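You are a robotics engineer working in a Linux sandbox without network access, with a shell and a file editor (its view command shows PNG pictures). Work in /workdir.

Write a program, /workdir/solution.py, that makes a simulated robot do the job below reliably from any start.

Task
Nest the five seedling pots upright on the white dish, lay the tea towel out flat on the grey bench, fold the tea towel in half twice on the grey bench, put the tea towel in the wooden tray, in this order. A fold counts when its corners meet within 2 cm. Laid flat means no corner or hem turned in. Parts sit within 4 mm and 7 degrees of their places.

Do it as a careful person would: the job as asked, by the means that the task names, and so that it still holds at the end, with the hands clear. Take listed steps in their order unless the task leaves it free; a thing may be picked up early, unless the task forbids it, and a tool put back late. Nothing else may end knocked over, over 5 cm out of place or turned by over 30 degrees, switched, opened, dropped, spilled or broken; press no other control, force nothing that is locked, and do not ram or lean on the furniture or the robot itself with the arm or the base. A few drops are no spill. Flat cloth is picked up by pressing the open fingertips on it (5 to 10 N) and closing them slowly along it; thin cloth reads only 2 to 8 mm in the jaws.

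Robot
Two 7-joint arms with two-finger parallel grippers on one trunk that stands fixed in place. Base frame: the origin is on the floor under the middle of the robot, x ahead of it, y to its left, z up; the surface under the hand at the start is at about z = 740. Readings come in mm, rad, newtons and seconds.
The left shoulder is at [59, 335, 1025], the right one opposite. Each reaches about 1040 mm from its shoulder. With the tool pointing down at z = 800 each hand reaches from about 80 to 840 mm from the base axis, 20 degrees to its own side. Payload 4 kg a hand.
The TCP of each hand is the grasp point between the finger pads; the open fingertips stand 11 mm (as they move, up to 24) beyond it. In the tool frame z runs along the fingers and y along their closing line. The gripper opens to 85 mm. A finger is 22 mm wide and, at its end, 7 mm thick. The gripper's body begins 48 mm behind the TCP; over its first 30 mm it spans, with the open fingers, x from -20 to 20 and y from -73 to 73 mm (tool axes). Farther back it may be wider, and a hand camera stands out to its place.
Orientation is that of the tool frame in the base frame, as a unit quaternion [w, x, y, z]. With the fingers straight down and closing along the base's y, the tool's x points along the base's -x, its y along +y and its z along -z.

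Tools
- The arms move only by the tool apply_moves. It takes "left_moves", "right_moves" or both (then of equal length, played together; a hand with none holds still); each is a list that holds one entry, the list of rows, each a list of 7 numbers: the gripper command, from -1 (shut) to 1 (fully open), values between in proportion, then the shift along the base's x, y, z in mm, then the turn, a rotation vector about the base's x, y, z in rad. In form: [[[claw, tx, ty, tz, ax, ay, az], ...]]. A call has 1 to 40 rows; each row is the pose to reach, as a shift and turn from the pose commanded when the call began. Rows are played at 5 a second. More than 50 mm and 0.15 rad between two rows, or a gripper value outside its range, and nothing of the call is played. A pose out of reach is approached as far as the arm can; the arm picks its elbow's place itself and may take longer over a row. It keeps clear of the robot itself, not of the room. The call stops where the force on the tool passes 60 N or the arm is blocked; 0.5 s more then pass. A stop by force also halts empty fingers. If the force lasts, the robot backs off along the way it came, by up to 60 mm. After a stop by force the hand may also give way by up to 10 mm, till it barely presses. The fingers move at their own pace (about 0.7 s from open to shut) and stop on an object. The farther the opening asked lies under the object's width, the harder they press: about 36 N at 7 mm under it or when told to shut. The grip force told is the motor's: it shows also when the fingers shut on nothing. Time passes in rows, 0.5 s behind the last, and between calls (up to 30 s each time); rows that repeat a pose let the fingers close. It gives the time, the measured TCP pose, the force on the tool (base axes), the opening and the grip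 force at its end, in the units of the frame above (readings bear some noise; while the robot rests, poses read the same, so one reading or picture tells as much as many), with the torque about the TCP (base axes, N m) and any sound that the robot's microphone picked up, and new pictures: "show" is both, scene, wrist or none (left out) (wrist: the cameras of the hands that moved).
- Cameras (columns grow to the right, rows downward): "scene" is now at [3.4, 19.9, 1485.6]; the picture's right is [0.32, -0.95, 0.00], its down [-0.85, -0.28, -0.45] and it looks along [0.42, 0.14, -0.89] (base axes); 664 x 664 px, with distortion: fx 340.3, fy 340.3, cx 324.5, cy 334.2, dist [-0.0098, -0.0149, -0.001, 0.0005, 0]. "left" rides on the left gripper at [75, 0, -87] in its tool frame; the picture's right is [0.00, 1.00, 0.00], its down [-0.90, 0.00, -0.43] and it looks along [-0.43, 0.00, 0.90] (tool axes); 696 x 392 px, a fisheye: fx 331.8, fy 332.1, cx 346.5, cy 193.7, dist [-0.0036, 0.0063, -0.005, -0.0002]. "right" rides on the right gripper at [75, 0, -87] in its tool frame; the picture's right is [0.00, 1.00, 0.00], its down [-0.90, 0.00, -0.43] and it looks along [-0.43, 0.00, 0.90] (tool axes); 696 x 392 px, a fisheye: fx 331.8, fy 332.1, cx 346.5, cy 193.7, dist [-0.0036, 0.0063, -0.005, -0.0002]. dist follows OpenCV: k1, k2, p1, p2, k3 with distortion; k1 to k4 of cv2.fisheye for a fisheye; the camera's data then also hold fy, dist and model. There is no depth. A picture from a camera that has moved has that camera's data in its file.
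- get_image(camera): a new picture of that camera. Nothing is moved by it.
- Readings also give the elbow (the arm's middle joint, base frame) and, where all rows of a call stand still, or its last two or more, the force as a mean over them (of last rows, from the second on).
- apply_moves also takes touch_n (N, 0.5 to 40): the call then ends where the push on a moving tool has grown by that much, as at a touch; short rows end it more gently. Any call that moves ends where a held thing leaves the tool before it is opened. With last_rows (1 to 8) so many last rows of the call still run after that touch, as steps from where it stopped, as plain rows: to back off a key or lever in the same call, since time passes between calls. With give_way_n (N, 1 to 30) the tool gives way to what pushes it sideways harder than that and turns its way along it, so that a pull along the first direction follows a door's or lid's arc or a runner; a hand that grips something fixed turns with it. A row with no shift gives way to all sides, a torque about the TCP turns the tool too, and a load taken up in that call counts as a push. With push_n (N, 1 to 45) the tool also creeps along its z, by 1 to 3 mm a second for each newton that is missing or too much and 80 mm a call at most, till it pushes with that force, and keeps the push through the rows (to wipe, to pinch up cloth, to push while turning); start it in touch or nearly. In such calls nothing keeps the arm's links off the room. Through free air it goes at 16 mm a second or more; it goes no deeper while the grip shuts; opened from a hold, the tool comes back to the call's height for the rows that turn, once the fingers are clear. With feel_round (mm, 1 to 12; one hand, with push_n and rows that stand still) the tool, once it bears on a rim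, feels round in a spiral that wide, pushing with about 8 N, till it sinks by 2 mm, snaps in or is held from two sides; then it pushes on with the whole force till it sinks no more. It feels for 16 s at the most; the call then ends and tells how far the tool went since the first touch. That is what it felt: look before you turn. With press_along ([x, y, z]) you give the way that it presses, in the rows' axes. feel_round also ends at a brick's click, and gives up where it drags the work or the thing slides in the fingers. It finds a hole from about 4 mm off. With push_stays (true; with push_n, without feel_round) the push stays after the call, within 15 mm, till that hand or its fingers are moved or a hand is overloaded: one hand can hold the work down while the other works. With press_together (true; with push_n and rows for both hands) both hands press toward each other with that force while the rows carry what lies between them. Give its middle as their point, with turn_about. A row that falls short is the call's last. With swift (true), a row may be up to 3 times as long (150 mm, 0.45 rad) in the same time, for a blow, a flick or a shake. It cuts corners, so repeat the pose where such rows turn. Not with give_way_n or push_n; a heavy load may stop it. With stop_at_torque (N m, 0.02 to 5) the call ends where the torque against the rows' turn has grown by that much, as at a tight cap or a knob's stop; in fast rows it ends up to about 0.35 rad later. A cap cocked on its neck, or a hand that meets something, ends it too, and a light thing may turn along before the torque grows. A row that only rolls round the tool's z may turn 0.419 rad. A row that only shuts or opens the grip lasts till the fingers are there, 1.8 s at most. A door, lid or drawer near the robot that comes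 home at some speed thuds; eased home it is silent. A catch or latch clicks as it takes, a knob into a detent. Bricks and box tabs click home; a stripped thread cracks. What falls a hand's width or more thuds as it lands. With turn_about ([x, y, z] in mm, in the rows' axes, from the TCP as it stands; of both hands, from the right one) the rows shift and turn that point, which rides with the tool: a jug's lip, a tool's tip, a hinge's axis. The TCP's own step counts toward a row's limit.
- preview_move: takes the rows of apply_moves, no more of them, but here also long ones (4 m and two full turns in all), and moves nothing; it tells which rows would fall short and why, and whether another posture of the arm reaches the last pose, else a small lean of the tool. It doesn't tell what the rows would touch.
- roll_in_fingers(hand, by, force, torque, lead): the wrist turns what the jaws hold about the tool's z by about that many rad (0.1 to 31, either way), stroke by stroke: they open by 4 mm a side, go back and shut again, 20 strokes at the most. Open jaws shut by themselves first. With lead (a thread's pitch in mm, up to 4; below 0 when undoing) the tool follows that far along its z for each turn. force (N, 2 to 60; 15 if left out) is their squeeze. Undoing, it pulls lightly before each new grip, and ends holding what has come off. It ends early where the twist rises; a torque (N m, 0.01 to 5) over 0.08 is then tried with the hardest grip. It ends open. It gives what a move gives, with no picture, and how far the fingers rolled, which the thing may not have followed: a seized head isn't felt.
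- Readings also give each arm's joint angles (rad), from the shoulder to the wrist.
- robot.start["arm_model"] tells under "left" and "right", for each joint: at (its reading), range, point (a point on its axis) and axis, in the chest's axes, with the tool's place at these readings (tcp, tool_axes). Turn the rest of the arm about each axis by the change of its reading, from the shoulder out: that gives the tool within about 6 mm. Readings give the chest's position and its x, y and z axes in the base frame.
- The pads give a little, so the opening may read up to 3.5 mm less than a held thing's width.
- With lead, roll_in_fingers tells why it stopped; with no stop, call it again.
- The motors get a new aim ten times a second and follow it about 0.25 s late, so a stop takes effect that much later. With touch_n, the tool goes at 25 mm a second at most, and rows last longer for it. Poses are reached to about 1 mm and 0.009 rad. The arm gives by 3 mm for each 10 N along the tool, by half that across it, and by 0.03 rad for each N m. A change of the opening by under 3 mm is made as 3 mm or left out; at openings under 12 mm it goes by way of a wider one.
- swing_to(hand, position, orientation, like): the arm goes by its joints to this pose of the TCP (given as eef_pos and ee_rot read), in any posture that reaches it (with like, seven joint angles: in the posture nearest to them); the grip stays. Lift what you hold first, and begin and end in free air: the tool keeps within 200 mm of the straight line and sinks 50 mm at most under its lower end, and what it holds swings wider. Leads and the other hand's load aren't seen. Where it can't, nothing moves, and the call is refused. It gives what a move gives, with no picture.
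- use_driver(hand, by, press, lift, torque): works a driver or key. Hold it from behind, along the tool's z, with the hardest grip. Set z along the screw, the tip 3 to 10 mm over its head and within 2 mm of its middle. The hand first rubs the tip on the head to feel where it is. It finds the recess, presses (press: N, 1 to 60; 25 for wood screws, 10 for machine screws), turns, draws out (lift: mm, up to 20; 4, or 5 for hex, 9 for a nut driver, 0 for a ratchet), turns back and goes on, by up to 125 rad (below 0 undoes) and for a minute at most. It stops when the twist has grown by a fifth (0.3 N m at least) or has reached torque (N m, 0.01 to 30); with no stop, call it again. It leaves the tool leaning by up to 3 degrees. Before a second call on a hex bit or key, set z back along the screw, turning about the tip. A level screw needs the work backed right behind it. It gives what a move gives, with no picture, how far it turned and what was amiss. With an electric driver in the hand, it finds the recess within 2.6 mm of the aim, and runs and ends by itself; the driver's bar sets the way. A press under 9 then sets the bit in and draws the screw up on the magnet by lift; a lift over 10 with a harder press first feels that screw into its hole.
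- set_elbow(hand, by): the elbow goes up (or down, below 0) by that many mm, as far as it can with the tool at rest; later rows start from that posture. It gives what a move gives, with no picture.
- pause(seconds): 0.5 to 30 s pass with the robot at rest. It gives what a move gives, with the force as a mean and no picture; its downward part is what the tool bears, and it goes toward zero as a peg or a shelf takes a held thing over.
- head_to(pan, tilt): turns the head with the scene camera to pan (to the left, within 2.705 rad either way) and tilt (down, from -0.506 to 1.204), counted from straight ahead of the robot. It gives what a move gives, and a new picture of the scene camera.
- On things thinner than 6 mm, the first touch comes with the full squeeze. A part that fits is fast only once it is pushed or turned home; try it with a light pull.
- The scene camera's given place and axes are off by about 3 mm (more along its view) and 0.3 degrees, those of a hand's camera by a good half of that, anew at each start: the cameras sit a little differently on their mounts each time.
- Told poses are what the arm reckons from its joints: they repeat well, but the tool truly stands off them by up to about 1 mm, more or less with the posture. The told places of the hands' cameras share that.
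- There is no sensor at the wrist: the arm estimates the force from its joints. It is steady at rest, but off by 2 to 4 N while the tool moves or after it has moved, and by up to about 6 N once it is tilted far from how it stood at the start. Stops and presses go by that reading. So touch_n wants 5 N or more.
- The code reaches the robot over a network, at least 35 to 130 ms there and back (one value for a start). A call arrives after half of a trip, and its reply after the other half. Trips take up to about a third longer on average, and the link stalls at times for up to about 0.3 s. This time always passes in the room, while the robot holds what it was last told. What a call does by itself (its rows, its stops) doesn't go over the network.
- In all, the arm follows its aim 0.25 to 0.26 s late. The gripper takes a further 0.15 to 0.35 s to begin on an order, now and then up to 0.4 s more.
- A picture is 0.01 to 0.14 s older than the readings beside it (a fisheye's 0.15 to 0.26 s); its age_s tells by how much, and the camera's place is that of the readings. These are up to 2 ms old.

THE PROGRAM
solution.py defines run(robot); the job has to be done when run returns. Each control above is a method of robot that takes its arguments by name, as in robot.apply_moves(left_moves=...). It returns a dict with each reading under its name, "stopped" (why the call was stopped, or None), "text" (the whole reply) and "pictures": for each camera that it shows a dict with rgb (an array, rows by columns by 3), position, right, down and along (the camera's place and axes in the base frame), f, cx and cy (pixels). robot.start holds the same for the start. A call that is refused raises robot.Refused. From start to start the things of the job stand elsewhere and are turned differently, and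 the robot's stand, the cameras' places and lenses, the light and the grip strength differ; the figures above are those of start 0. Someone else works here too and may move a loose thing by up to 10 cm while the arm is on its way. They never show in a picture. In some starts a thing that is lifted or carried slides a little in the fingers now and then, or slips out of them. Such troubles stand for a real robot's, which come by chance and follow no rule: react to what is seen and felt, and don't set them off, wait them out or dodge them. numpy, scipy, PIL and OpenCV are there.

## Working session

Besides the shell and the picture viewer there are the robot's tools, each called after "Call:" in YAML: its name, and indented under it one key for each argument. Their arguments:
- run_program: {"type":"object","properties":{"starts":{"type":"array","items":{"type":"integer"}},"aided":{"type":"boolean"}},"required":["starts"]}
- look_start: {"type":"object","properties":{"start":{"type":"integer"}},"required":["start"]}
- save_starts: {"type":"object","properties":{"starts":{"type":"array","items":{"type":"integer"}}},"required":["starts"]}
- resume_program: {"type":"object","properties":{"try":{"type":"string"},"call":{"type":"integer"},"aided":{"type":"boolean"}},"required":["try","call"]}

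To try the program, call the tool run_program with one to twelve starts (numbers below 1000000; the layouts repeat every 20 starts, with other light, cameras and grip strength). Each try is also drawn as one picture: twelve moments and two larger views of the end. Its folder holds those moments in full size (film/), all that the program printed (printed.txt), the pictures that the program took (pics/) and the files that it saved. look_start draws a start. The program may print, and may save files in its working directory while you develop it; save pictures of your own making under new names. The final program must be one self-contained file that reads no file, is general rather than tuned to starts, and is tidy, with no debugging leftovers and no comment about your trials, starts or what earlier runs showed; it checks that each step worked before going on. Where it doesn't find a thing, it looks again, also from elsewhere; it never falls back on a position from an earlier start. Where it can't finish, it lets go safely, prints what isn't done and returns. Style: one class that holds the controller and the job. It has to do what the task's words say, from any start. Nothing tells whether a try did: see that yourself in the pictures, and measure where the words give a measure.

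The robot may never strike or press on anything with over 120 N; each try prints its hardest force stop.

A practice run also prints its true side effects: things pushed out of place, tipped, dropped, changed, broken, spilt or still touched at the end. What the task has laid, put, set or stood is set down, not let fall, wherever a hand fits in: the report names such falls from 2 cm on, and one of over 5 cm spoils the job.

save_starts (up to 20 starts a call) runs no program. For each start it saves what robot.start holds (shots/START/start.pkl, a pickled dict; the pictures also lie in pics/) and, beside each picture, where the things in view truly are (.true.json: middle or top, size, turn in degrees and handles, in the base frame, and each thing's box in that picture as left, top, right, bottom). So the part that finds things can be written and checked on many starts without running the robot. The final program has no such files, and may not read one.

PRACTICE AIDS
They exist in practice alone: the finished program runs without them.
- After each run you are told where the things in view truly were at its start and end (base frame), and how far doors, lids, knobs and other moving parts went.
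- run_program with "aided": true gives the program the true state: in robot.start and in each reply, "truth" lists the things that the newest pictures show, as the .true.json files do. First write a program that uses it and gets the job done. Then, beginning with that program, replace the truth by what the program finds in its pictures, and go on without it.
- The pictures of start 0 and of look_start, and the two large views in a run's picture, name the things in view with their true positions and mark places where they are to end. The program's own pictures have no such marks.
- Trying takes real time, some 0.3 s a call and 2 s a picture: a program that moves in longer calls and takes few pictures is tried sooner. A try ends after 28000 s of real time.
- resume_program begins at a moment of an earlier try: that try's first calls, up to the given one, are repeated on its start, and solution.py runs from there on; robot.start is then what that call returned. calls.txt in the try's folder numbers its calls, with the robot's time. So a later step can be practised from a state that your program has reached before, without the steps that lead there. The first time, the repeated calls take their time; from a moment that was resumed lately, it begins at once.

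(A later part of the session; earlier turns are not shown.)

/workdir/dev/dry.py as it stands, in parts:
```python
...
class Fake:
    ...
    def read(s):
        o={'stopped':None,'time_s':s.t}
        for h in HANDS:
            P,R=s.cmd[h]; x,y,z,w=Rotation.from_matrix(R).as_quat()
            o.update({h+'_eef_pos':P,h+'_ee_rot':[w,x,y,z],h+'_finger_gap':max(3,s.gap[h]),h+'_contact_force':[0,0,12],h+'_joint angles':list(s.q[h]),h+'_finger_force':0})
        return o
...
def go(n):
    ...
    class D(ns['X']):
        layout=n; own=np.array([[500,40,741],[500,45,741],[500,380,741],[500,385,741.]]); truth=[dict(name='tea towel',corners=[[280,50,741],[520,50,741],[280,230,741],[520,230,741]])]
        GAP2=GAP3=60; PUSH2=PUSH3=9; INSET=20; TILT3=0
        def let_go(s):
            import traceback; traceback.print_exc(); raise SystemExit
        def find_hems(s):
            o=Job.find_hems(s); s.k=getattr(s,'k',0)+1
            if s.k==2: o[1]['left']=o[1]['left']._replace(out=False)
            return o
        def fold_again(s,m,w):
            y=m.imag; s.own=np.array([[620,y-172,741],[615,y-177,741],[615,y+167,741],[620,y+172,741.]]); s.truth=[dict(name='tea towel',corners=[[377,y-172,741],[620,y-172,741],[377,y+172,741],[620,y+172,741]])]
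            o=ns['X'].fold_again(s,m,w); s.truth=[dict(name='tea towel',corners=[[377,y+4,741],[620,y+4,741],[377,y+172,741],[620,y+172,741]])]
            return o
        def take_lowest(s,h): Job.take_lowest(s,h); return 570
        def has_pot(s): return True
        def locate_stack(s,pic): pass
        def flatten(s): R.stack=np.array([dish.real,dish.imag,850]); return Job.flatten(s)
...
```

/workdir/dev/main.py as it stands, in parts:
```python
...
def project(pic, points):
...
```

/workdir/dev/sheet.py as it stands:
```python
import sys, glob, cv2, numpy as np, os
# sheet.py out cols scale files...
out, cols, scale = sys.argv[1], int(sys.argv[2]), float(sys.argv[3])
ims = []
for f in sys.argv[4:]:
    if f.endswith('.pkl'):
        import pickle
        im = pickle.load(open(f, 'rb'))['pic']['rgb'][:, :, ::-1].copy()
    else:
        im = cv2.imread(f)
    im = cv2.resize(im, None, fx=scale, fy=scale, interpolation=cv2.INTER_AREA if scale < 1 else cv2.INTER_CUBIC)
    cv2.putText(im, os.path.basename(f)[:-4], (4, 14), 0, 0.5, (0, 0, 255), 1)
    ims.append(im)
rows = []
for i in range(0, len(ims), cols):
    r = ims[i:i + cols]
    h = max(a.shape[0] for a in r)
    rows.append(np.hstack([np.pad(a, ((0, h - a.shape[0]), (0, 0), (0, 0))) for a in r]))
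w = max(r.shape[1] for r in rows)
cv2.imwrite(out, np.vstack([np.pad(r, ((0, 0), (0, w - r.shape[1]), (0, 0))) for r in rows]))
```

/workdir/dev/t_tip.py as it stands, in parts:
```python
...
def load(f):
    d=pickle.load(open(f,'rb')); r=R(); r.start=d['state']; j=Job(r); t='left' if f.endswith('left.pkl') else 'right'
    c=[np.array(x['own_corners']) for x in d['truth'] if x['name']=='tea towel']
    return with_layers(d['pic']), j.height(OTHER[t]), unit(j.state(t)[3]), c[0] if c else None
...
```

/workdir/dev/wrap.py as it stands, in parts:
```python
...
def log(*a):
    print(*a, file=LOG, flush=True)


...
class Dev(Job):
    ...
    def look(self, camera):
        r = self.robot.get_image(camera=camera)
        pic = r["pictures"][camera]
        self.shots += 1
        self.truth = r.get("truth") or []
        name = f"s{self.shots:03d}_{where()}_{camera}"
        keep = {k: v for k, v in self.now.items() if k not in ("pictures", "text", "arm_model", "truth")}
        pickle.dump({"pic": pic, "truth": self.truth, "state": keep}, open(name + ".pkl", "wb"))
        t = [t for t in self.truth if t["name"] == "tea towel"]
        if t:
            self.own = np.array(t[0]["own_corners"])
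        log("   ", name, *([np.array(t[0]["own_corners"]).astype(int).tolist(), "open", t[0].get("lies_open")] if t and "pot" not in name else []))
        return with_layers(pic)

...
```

```bash
cd /workdir && for s in 0 2 10 11 14; do echo "-- $s"; awk '/^== fold_again/{f=1} /^== let_go/{f=0} f' runs/016_start$s/log.txt | awk '/EXP2 2/{g=1} g' | grep -E "^    s[0-9]|EXP|RES|lay_in" | sed -E 's/F\[[^]]*\]//g' | cut -c1-190 | head -8; done; for s in 10 12 3 8; do echo "-- 018 $s"; awk '/^== stow/{f=1} f' runs/018_start$s/log.txt | grep -E "^    s[0-9]|EXP|RES|stow_" | sed -E 's/F\[[^]]*\]//g' | cut -c1-190; done
```

```text
-- 0
EXP2 2 (0, 60, 9, 6) gaps 9.3 10.4 width top, bottom (322.0, 343.1) gather (37.8, 38.6) moved (18.0, 18.0, -20.0, -21.0)
545s/2547 lay_in_line_892 | l 509.4+35.3j z931.4  gap 4.1 gf 36 | r 314.8+36.6j z932.2  gap 10.4 gf 33 
    s068_lay_in_line_892_scene [[511, 6, 763], [521, 7, 789], [526, 54, 797], [522, 42, 794]] open 0.07
549s/2580 lay_in_line_894 | l 509.7+237.2j z755.4  gap 4.1 gf 36 | r 315.8+236.2j z753.8  gap 10.4 gf 33 
    s069_locate_tray_446_scene [[523, 73, 742], [531, 99, 748], [534, 132, 741], [527, 112, 741]] open 0.29
    s070_locate_tray_446_scene [[523, 73, 742], [531, 99, 748], [534, 132, 741], [527, 112, 741]] open 0.29
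    s071_locate_tray_446_scene [[523, 73, 742], [531, 99, 748], [534, 132, 741], [527, 112, 741]] open 0.29
    s072_locate_tray_451_right [[523, 73, 742], [531, 99, 748], [534, 132, 741], [527, 112, 741]] open 0.29
-- 2
EXP2 2 (1, 75, 6, 1) gaps 4.8 4.4 width top, bottom (331.2, 339.1) gather (57.8, 54.9) moved (26.0, 26.0, -32.0, -29.0)
393s/1981 lay_in_line_892 | l 506.4+47.4j z932.0  gap 4.8 gf 8 | r 312.0+48.6j z932.0  gap 4.4 gf 35 
    s049_lay_in_line_892_scene [[514, 36, 759], [524, 24, 781], [532, 54, 813], [521, 42, 810]] open 0.06
397s/2000 lay_in_line_894 | l 508.4+247.4j z754.1  gap 4.4 gf 7 | r 313.9+248.2j z753.8  gap 4.4 gf 35 
    s050_locate_tray_446_scene [[515, 76, 741], [524, 91, 742], [532, 148, 741], [521, 142, 741]] open 0.3
    s051_locate_tray_446_scene [[515, 76, 741], [524, 91, 742], [532, 148, 741], [521, 142, 741]] open 0.3
    s052_locate_tray_446_scene [[515, 76, 741], [524, 91, 742], [532, 148, 741], [521, 142, 741]] open 0.3
    s053_locate_tray_451_right [[515, 76, 741], [524, 91, 742], [532, 148, 741], [521, 142, 741]] open 0.3
-- 10
EXP2 2 (1, 75, 6, 8) gaps 4.0 3.1 width top, bottom (308.3, 331.0) gather (55.6, 54.0) moved (-24.0, -28.0, 28.0, 30.0)
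573s/2776 lay_in_line_892 | l 512.1+17.4j z931.1  gap 4.0 gf 14 | r 318.6+17.8j z932.0  gap 2.8 gf 44 
    s073_lay_in_line_892_scene [[498, 22, 775], [515, 40, 817], [532, 16, 795], [518, 9, 773]] open 0.08
577s/2809 lay_in_line_894 | l 512.4+218.2j z754.1  gap 4.0 gf 15 | r 317.8+217.5j z754.4  gap 2.8 gf 44 
    s074_locate_tray_446_scene [[494, 73, 741], [516, 142, 741], [537, 84, 741], [519, 64, 741]] open 0.28
    s075_locate_tray_446_scene [[494, 73, 741], [516, 142, 741], [537, 84, 741], [519, 64, 741]] open 0.28
    s076_locate_tray_446_scene [[494, 73, 741], [516, 142, 741], [537, 84, 741], [519, 64, 741]] open 0.28
    s077_locate_tray_451_right [[494, 73, 741], [516, 142, 741], [537, 84, 741], [519, 64, 741]] open 0.28
-- 11
EXP2 2 (0, 75, 6, 8) gaps 3.8 10.1 width top, bottom (323.0, 324.0) gather (49.0, 40.8) moved (-13.0, -23.0, 26.0, 28.0)
677s/3309 lay_in_line_892 | l 510.8+48.1j z931.6  gap 3.8 gf 29 | r 317.3+46.8j z931.4  gap 4.5 gf 12 
    s092_lay_in_line_892_scene [[510, 49, 774], [523, 73, 794], [529, 18, 797], [521, 47, 795]] open 0.06
682s/3342 lay_in_line_894 | l 510.6+248.3j z756.0  gap 3.8 gf 29 | r 316.3+246.4j z755.3  gap 3.8 gf 34 
    s093_locate_tray_446_scene [[513, 105, 741], [528, 162, 741], [530, 111, 750], [524, 115, 741]] open 0.26
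    s094_locate_tray_446_scene [[513, 105, 741], [528, 162, 741], [530, 111, 750], [524, 115, 741]] open 0.26
    s095_locate_tray_446_scene [[513, 105, 741], [528, 162, 741], [530, 111, 750], [524, 115, 741]] open 0.26
    s096_locate_tray_451_right [[513, 105, 741], [528, 162, 741], [530, 111, 750], [524, 115, 741]] open 0.26
-- 14
EXP2 2 (0, 60, 9, 6) gaps 11.9 9.9 width top, bottom (307.0, 314.0) gather (19.0, 20.0) moved (-1.00, -2.00, -21.0, -21.0)
364s/1679 lay_in_line_892 | l 509.7+20.9j z931.8  gap 11.6 gf 31 | r 315.8+20.3j z931.9  gap 8.4 gf 21 
    s050_lay_in_line_892_scene [[462, 72, 741], [517, -8, 759], [529, 41, 813], [282, 147, 741]] open 0.18
368s/1716 lay_in_line_894 | l 509.2+220.7j z754.1  gap 11.6 gf 30 | r 315.2+219.2j z754.2  gap 8.4 gf 21 
    s051_locate_tray_446_scene [[456, 72, 741], [521, 47, 742], [530, 114, 741], [279, 164, 741]] open 0.32
    s052_locate_tray_446_scene [[456, 72, 741], [521, 47, 742], [530, 114, 741], [279, 164, 741]] open 0.32
    s053_locate_tray_446_scene [[456, 72, 741], [521, 47, 742], [530, 114, 741], [279, 164, 741]] open 0.32
    s054_locate_tray_451_right [[456, 72, 741], [521, 47, 742], [530, 114, 741], [279, 164, 741]] open 0.32
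-- 018 10
    s039_corners_1102_left [[616, 302, 755], [619, 317, 742], [623, 312, 742], [615, 303, 741]] open 0.21
EXP3 2 gaps 13.6 9.3 moved (65.0, 4.00, 3.00, 3.00)
261s/1099 stow_1193 | l 493.5-104.7j z899.8  gap 12.7 gf 40 | r 300.5-119.3j z898.4  gap 8.4 gf 36 
    s040_stow_1194_left [[508, -70, 785], [505, -75, 761], [515, -78, 761], [507, -84, 758]] open 0.07
266s/1132 stow_1195 | l 503.8-236.4j z756.9  gap 12.7 gf 40 | r 311.4-248.6j z757.2  gap 8.4 gf 35 
    s041_stow_1196_left [[513, -112, 759], [509, -95, 757], [519, -97, 747], [511, -97, 747]] open 0.23
274s/1156 stow_1198 | l 535.7-14.1j z930.3  gap 53.9 gf 0 
    s042_view_top_1136_right [[511, -115, 759], [506, -97, 749], [517, -100, 749], [509, -100, 747]] open 0.26
RES3 2 18.7 (-4.8-53.2j, 1.2+23.4j, 5.5+19.7j, -1.9+10.1j) -> (-0.5-12.0j, -4.4+6.3j, 6.4+2.6j, -1.6+3.1j) in tray 111.8+103.0j
-- 018 12
    s041_corners_1102_left [[619, 401, 762], [621, 422, 757], [629, 416, 741], [624, 421, 741]] open 0.21
EXP3 2 gaps 7.2 8.8 moved (11.0, 8.00, 4.00, 5.00)
279s/1240 stow_1193 | l 563.0-5.4j z899.9  gap 4.8 gf 30 | r 374.0-47.3j z895.8  gap 5.5 gf 23 MISS 10 
    s042_stow_1194_left [[581, 25, 790], [577, 31, 770], [602, 19, 767], [592, 16, 748]] open 0.08
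284s/1284 stow_1195 | l 590.9-135.8j z758.9  gap 4.8 gf 30 | r 401.8-173.1j z757.7  gap 6.0 gf 24 
    s043_stow_1196_left [[595, -25, 762], [587, -6, 764], [608, -2, 748], [597, 6, 747]] open 0.23
292s/1304 stow_1198 | l 625.1+89.4j z930.5  gap 54.4 gf 0 
    s044_view_top_1136_right [[592, -25, 765], [585, -7, 764], [606, -2, 748], [596, 6, 747]] open 0.26
RES3 2 31.3 (-4.6-18.0j, -1.8+6.0j, 6.2+4.1j, 0.2+8.0j) -> (-6.2-17.1j, -9.6+1.9j, 12.0+2.7j, 3.8+12.5j) in tray 125.7+95.0j
-- 018 3
    s051_corners_1102_left [[620, 357, 758], [619, 366, 755], [619, 364, 743], [612, 363, 741]] open 0.2
EXP3 0 gaps 12.7 4.3 moved (5.00, 6.00, 6.00, 6.00)
419s/1737 stow_1189 | l 535.3-114.1j z787.2  gap 7.2 gf 24 | r 355.2-187.6j z784.6  gap 4.1 gf 5 
    s052_stow_1190_left [[515, -2, 753], [507, 9, 752], [513, 5, 742], [506, 8, 741]] open 0.2
422s/1759 stow_1191 | l 569.5-200.7j z757.8  gap 7.2 gf 25 | r 390.3-270.7j z757.2  gap 4.3 gf 6 
    s053_stow_1196_left [[549, -80, 765], [540, -69, 765], [545, -69, 749], [536, -61, 747]] open 0.22
432s/1779 stow_1198 | l 610.2+23.3j z930.6  gap 53.5 gf 0 
    s054_view_top_1136_right [[550, -83, 765], [541, -71, 763], [547, -72, 749], [538, -63, 747]] open 0.26
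RES3 0 23.3 (0.8-4.7j, 2.7+3.3j, 1.7+1.3j, -5.3+0.2j) -> (1.6-12.2j, -2.3+2.3j, 2.9-0.9j, -2.2+10.8j) in tray 119.5+98.7j
-- 018 8
    s045_corners_1102_left [[627, 491, 755], [626, 507, 754], [633, 501, 743], [625, 496, 741]] open 0.2
EXP3 1 gaps 4.8 4.0 moved (-1.00, 2.00, -2.00, -2.00)
314s/1302 stow_1189 | l 491.3+52.2j z819.9  gap 4.5 gf 43 | r 307.4+0.1j z814.7  gap 3.5 gf 11 MISS 10 
    s046_stow_1190_left [[499, 137, 767], [492, 147, 751], [499, 154, 743], [485, 163, 741]] open 0.19
317s/1322 stow_1191 | l 518.2-35.4j z759.8  gap 4.8 gf 43 | r 332.9-86.0j z756.9  gap 3.5 gf 11 
    s047_stow_1196_left [[521, 62, 760], [514, 81, 761], [518, 93, 754], [504, 105, 759]] open 0.23
325s/1338 stow_1198 | l 557.4+189.6j z930.3  gap 54.1 gf 0 
    s048_view_top_1136_right [[515, 64, 762], [506, 83, 760], [511, 95, 752], [501, 104, 756]] open 0.26
RES3 1 42.4 (-8.4-7.6j, 0.5+5.5j, 7.5+3.6j, 0.5-1.5j) -> (0.5-23.5j, -3.1-2.8j, 4.9+7.5j, -2.4+18.8j) in tray 119.0+90.0j
```

```bash
cd /workdir && python dev/sheet.py /tmp/a.png 4 0.68 $(for s in 10 12 3 8; do ls runs/018_start$s/s*corners*left.pkl | tail -1; ls runs/018_start$s/s*stow*left.pkl runs/018_start$s/s*view_top*right.pkl; done)
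```

```text
(no output)
```

View /tmp/a.png

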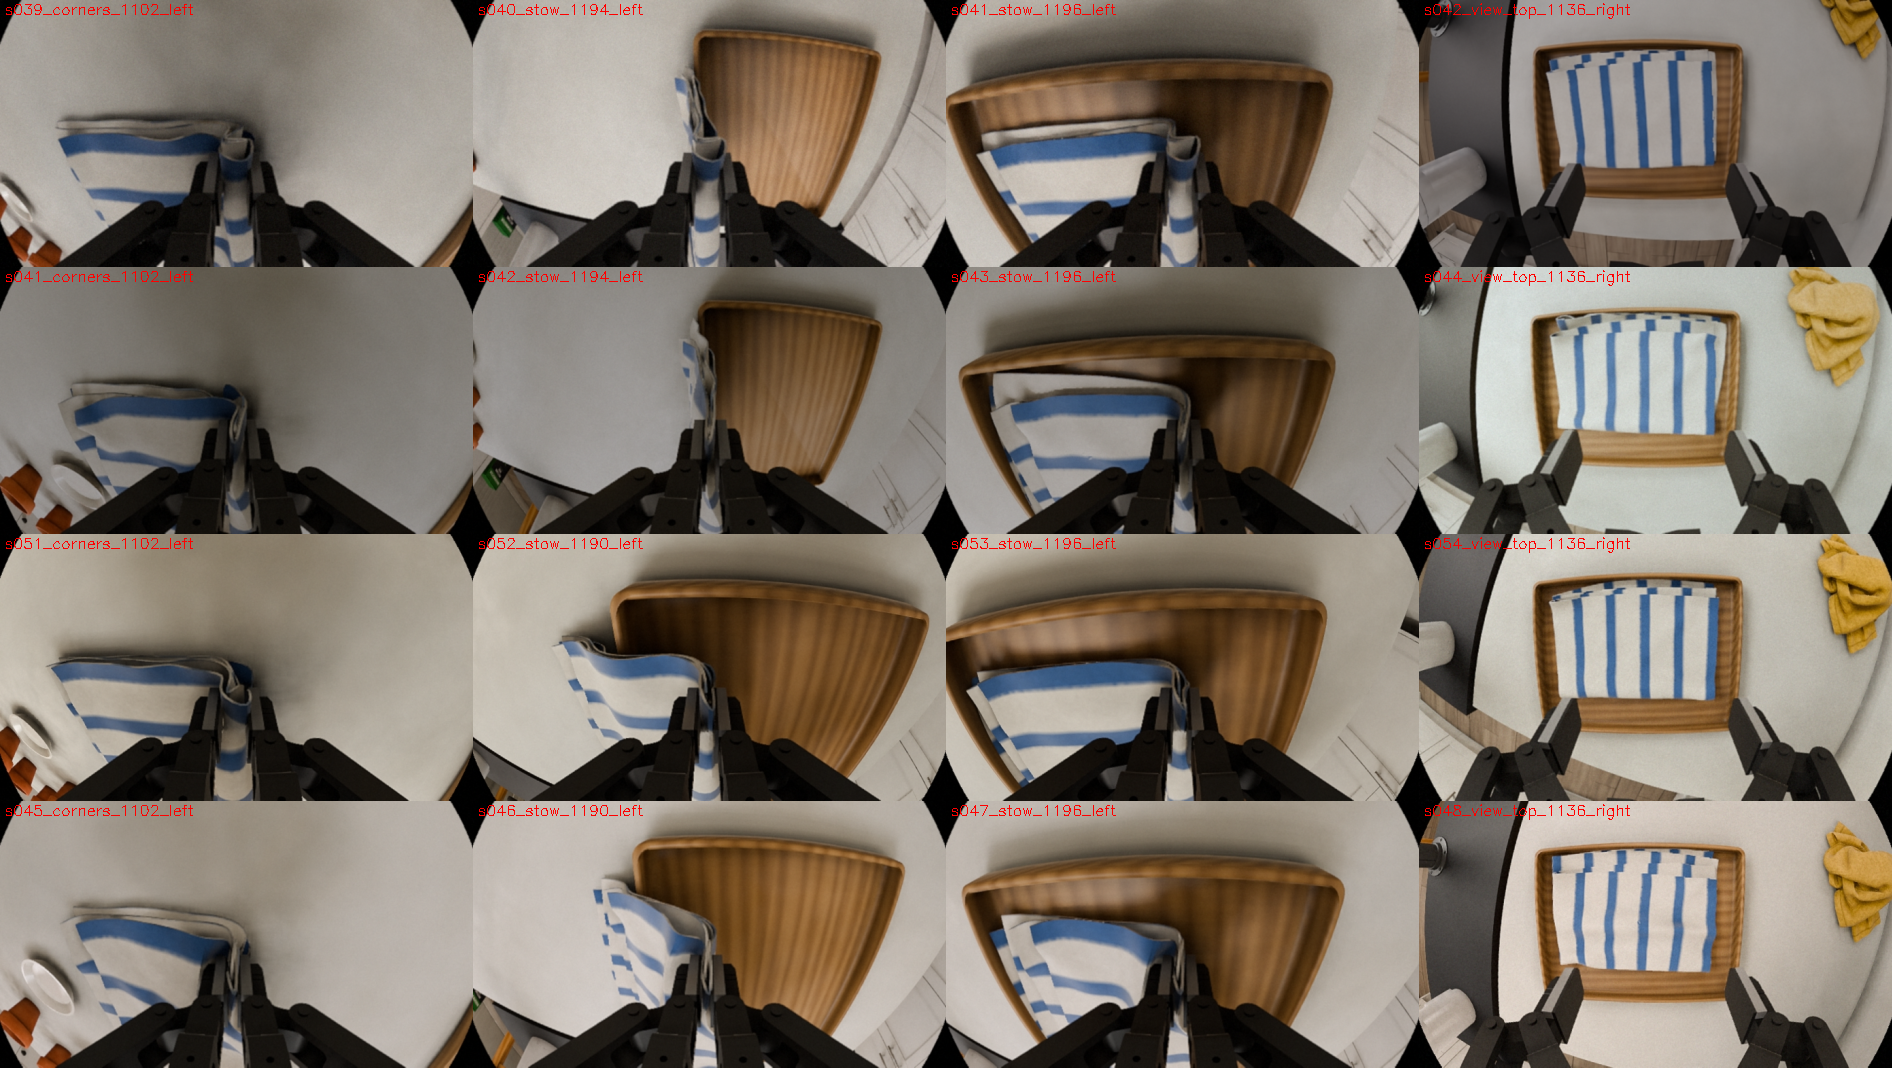

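```bash
cd /workdir && python - <<'E'
import re,glob,ast,numpy as np
for run in sorted(glob.glob('runs/018_*')):
    L=open(run+'/log.txt').read().splitlines()
    C=[(i,np.array(ast.literal_eval(m[1]))) for i,l in enumerate(L) for m in [re.match(r'\s+s\d+_\w+ (\[\[.*\]\])',l)] if m]
    for i,l in enumerate(L):
        if l.startswith('== iron'):
            a=[c for j,c in C if j<i][-1]; b=[c for j,c in C if j>i][0]
            o=np.argsort(a[:,0])
            print(run[9:],'near',[(k.item(),a[k].tolist(),(b-a)[k].tolist()) for k in o[:2]],'far z',a[o[2:],2], [re.findall(r'z7\d\d',x) for x in L[i+1:i+5]][-2:])
E
awk '/^== fold_once/{f=1} /^== stow/{f=0} f' runs/018_start15/log.txt | grep -E "^    s[0-9]|shut" | sed -E 's/F\[[^]]*\]//g' | cut -c1-170 | head -5;  awk '/^== fold_again/{f=1} /^== stow/{f=0} f' runs/018_start8/log.txt | sed -E 's/F\[[^]]*\]//g' | cut -c1-170
```

```text
start10 near [(3, [204, 334, 749], [-1, 0, 1]), (0, [205, 2, 741], [1, -2, 0])] far z [744 743] [['z742', 'z741'], ['z796', 'z795']]
start11 near [(3, [180, 353, 745], [0, 0, 0]), (0, [210, 8, 741], [0, 0, 0])] far z [741 747] [[], []]
start12 near [(3, [205, 379, 751], [0, 0, -1]), (0, [208, 50, 741], [0, -1, 0])] far z [741 742] [['z742', 'z741'], ['z796', 'z794']]
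start13 near [(0, [205, 43, 745], [0, 0, -1]), (3, [211, 380, 753], [-5, 3, -1])] far z [741 741] [['z742', 'z741'], ['z797', 'z795']]
start15 near [(3, [204, 371, 748], [-1, 1, -1]), (0, [208, 35, 741], [-1, -3, 0])] far z [741 750] [['z742', 'z741'], ['z798', 'z794']]
start2 near [(2, [203, 381, 741], [0, -2, 0]), (1, [207, 58, 766], [-1, -11, -4])] far z [742 741] [['z742', 'z741'], ['z796', 'z797']]
start2 near [(0, [201, 42, 749], [0, 0, -2]), (3, [201, 380, 743], [0, 0, 0])] far z [741 741] [['z743', 'z741'], ['z797', 'z797']]
start3 near [(2, [201, 372, 741], [-1, 0, 0]), (1, [206, 28, 748], [0, 0, -1])] far z [741 741] [['z742', 'z741'], ['z796', 'z795']]
start3 near [(0, [202, 26, 742], [0, 0, 0]), (3, [204, 366, 749], [-1, 1, -1])] far z [741 741] [['z742', 'z741'], ['z797', 'z794']]
start8 near [(3, [203, 477, 748], [0, 0, 0]), (0, [204, 139, 750], [-1, -2, -4])] far z [741 742] [['z742', 'z741'], ['z797', 'z795']]
start9 near [(2, [204, 344, 741], [0, 0, 0]), (1, [205, 3, 741], [0, 0, 0])] far z [741 742] [['z742', 'z741'], ['z796', 'z795']]
421s/1637 shut_653 | l 449.5+361.4j z743.7  gap 2.4 gf 27 | r 455.8+67.6j z741.8  gap 5.3 gf 4 
    s059_settle_1117_scene [[519, 49, 821], [558, 45, 821], [534, 385, 822], [525, 374, 842]] open 0.09
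    s060_settle_1120_scene [[537, 49, 819], [565, 43, 820], [531, 384, 821], [512, 370, 841]] open 0.08
    s061_view_edges_1131_left [[603, 47, 741], [620, 42, 752], [616, 387, 741], [544, 349, 741]] open 0.51
    s062_view_edges_1131_right [[603, 47, 741], [620, 42, 752], [616, 387, 741], [544, 349, 741]] open 0.51
== fold_again
262s/1079 view_edges_1130 | l 539.3+523.8j z915.7  gap 85.1 gf 0 | r 539.6+123.5j z914.7  gap 84.8 gf 0 
    s037_view_edges_1131_left [[615, 149, 741], [621, 155, 745], [619, 499, 742], [612, 494, 741]] open 0.51
    s038_view_edges_1131_right [[615, 149, 741], [621, 155, 745], [619, 499, 742], [612, 494, 741]] open 0.51
RES1 True (6.0+6.0j, 7.0+5.0j) top (621.0+155.0j, 619.0+499.0j) crease (376.0+152.0j, 374.0+494.0j)
266s/1085 scoop_935 | r 381.3-54.4j z900.1  gap 50.9 gf 0 | l 610.1+166.6j z899.8  gap 50.9 gf 0 
269s/1092 press_640 | l 591.4+166.1j z744.8  gap 50.9 gf 0 | r 401.1+165.5j z745.9  gap 50.9 gf 0 
270s/1097 bear_down_646 | l 590.8+166.4j z738.7  gap 51.2 gf 1 | r 401.4+166.2j z738.7  gap 51.2 gf 2 
273s/1114 shut_653 | l 591.7+189.8j z742.5  gap 7.7 gf 8 | r 403.8+192.8j z742.4  gap 4.8 gf 43 
    s039_corners_1102_left [[610, 187, 742], [618, 187, 746], [624, 493, 742], [616, 488, 741]] open 0.45
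EXP2 39 51 d 5.90 gaps 7.7 4.8 moved (38.0, 32.0, -6.00, -6.00)
277s/1140 arc_1160 | l 588.6+327.2j z834.8  gap 4.0 gf 43 | r 399.5+323.8j z832.8  gap 4.8 gf 43 
    s040_fold_again_1162_left [[605, 326, 832], [614, 326, 838], [624, 493, 742], [616, 488, 741]] open 0.31
    s041_fold_again_1162_scene [[605, 326, 832], [614, 326, 838], [624, 493, 742], [616, 488, 741]] open 0.31
280s/1176 arc_1160 | l 590.0+460.1j z754.2  gap 4.5 gf 42 | r 401.3+457.2j z755.4  gap 4.8 gf 43 
    s042_fold_again_1164_left [[606, 459, 753], [616, 459, 758], [623, 499, 744], [615, 495, 741]] open 0.26
283s/1193 release_948 | l 589.4+488.4j z750.8  gap 56.3 gf 0 | r 398.9+484.1j z763.2  gap 56.0 gf 0 
285s/1204 release_949 | l 589.5+488.6j z890.0  gap 56.3 gf 0 | r 399.0+484.1j z890.1  gap 56.0 gf 0 
288s/1207 release_950 | r 379.8+324.3j z899.5  gap 56.0 gf 0 
    s043_fold_again_1166_left [[607, 492, 762], [616, 505, 758], [623, 503, 743], [616, 498, 741]] open 0.26
292s/1212 view_top_1135 | l 525.8+408.9j z950.1  gap 85.1 gf 0 
    s044_view_top_1136_left [[607, 492, 762], [616, 505, 758], [623, 503, 743], [616, 498, 741]] open 0.26
RES2 19.4 (-12.0-7.0j, -3.0+6.0j, 4.0+4.0j, -3.0-1.0j) static moved (4.0+4.0j, 4.0+4.0j)
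```

```bash
cd /workdir && python - <<'E'
import pickle,glob,cv2,numpy as np,sys
sys.path.insert(0,'dev'); from main import *
ims=[]
for f in sorted(glob.glob('runs/018_start15/s05[789]*')+glob.glob('runs/018_start15/s06[01]*'))+sorted(glob.glob('runs/018_start2/s*settle*'))+sorted(glob.glob('runs/018_start2/s*view_edges*left*')):
    d=pickle.load(open(f,'rb')); pic=d['pic']; im=pic['rgb'][:,:,::-1].copy()
    c=np.array([t for t in d['truth'] if t['name']=='tea towel'][0]['own_corners'],float); u,v=project(pic,c)
    if 'scene' in f:
        x,y=int(u.mean()),int(v.mean()); im=cv2.resize(im[max(y-110,0):y+70,max(x-150,0):x+150],(650,390),interpolation=cv2.INTER_CUBIC)
    else: im=cv2.resize(im,(650,390))
    cv2.putText(im,f[9:24],(4,14),0,0.5,(0,0,255)); ims.append(im)
while len(ims)%3: ims.append(ims[0]*0)
cv2.imwrite('/tmp/a.png',np.vstack([np.hstack(ims[i:i+3]) for i in range(0,len(ims),3)]))
E
for s in 2 3 8 9 10 12 13; do echo "-- $s"; awk '/^== fold_once/{print p; f=1} /^    s[0-9]/{p=$0} /^RES1/{f=0} f' runs/018_start$s/log.txt | grep -E "^    s[0-9]|shut" | grep -v "edges.*right" | sed -E 's/F\[[^]]*\]//g' | cut -c1-150; done
```

```text
-- 2
    s071_view_sides_827_right [[201, 42, 747], [692, 37, 741], [696, 377, 741], [201, 380, 743]] open 0.98
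491s/1978 shut_653 | l 448.0+360.0j z743.2  gap 5.3 gf 6 | r 447.6+59.4j z741.7  gap 2.7 gf 9 
    s072_settle_1117_scene [[524, 46, 822], [529, 56, 824], [542, 389, 822], [537, 386, 820]] open 0.07
    s073_settle_1120_scene [[532, 46, 822], [537, 56, 824], [551, 389, 823], [546, 386, 821]] open 0.06
    s074_view_edges_1131_left [[612, 41, 741], [618, 61, 741], [620, 391, 742], [616, 388, 741]] open 0.5
-- 3
    s040_view_sides_827_right [[202, 26, 742], [697, 29, 741], [698, 373, 741], [203, 367, 748]] open 1.0
347s/1453 shut_653 | l 450.5+350.6j z743.0  gap 2.9 gf 31 | r 451.9+53.7j z741.7  gap 3.1 gf 4 
    s041_settle_1117_scene [[518, 9, 819], [529, 11, 821], [544, 354, 819], [536, 347, 822]] open 0.06
    s042_settle_1120_scene [[534, 8, 819], [542, 11, 821], [547, 355, 821], [540, 348, 823]] open 0.06
    s043_view_edges_1131_left [[619, 8, 741], [618, 9, 743], [619, 355, 741], [612, 354, 741]] open 0.51
-- 8
    s034_view_sides_827_right [[203, 137, 746], [696, 141, 742], [695, 484, 741], [203, 477, 748]] open 1.0
238s/977 shut_653 | l 447.7+462.6j z744.3  gap 2.9 gf 10 | r 450.1+160.9j z741.6  gap 3.2 gf 6 
    s035_settle_1117_scene [[530, 150, 824], [564, 162, 824], [537, 495, 821], [506, 491, 826]] open 0.06
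    s036_settle_1120_scene [[536, 150, 823], [571, 159, 825], [545, 494, 820], [513, 490, 825]] open 0.07
    s037_view_edges_1131_left [[615, 149, 741], [621, 155, 745], [619, 499, 742], [612, 494, 741]] open 0.51
-- 9
    s031_view_sides_827_right [[702, -1, 742], [205, 3, 741], [204, 344, 741], [699, 343, 741]] open 1.0
205s/868 shut_653 | l 454.1+325.8j z743.2  gap 5.2 gf 7 | r 454.1+26.6j z742.0  gap 2.9 gf 7 
    s032_settle_1117_scene [[542, -31, 817], [531, -29, 817], [524, 314, 819], [564, 309, 824]] open 0.07
    s033_settle_1120_scene [[554, -31, 818], [543, -29, 818], [525, 313, 820], [561, 310, 825]] open 0.06
    s034_view_edges_1131_left [[621, -35, 743], [617, -30, 741], [613, 317, 741], [619, 312, 743]] open 0.51
-- 10
    s029_view_sides_827_right [[206, 0, 741], [698, 12, 743], [693, 355, 744], [203, 334, 750]] open 0.99
194s/824 shut_653 | l 445.8+327.4j z743.9  gap 2.5 gf 44 | r 455.1+29.4j z741.9  gap 2.8 gf 6 
    s030_settle_1117_scene [[525, -39, 819], [554, -26, 820], [541, 311, 824], [511, 297, 826]] open 0.07
    s031_view_edges_1131_left [[615, -39, 741], [620, -31, 745], [615, 314, 741], [608, 304, 741]] open 0.51
-- 12
    s030_view_sides_827_right [[208, 49, 741], [699, 52, 742], [694, 395, 741], [205, 379, 750]] open 0.98
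206s/883 shut_653 | l 447.5+367.7j z744.4  gap 2.4 gf 30 | r 455.2+75.0j z741.7  gap 2.9 gf 8 
    s031_settle_1117_scene [[531, 68, 821], [561, 69, 844], [540, 394, 820], [531, 405, 820]] open 0.07
    s032_settle_1120_scene [[535, 67, 821], [572, 73, 840], [549, 398, 820], [535, 405, 821]] open 0.07
    s033_view_edges_1131_left [[617, 67, 741], [615, 63, 744], [619, 406, 741], [616, 410, 741]] open 0.51
-- 13
    s044_view_sides_827_right [[205, 43, 744], [696, 48, 741], [701, 395, 741], [206, 383, 752]] open 0.99
225s/999 shut_653 | l 452.9+366.5j z743.4  gap 2.7 gf 7 | r 455.1+70.6j z741.7  gap 5.2 gf 4 
    s045_settle_1117_scene [[516, 65, 823], [523, 76, 828], [566, 405, 818], [529, 405, 822]] open 0.07
    s046_view_edges_1131_left [[612, 61, 741], [619, 70, 741], [619, 416, 741], [616, 408, 741]] open 0.51
```

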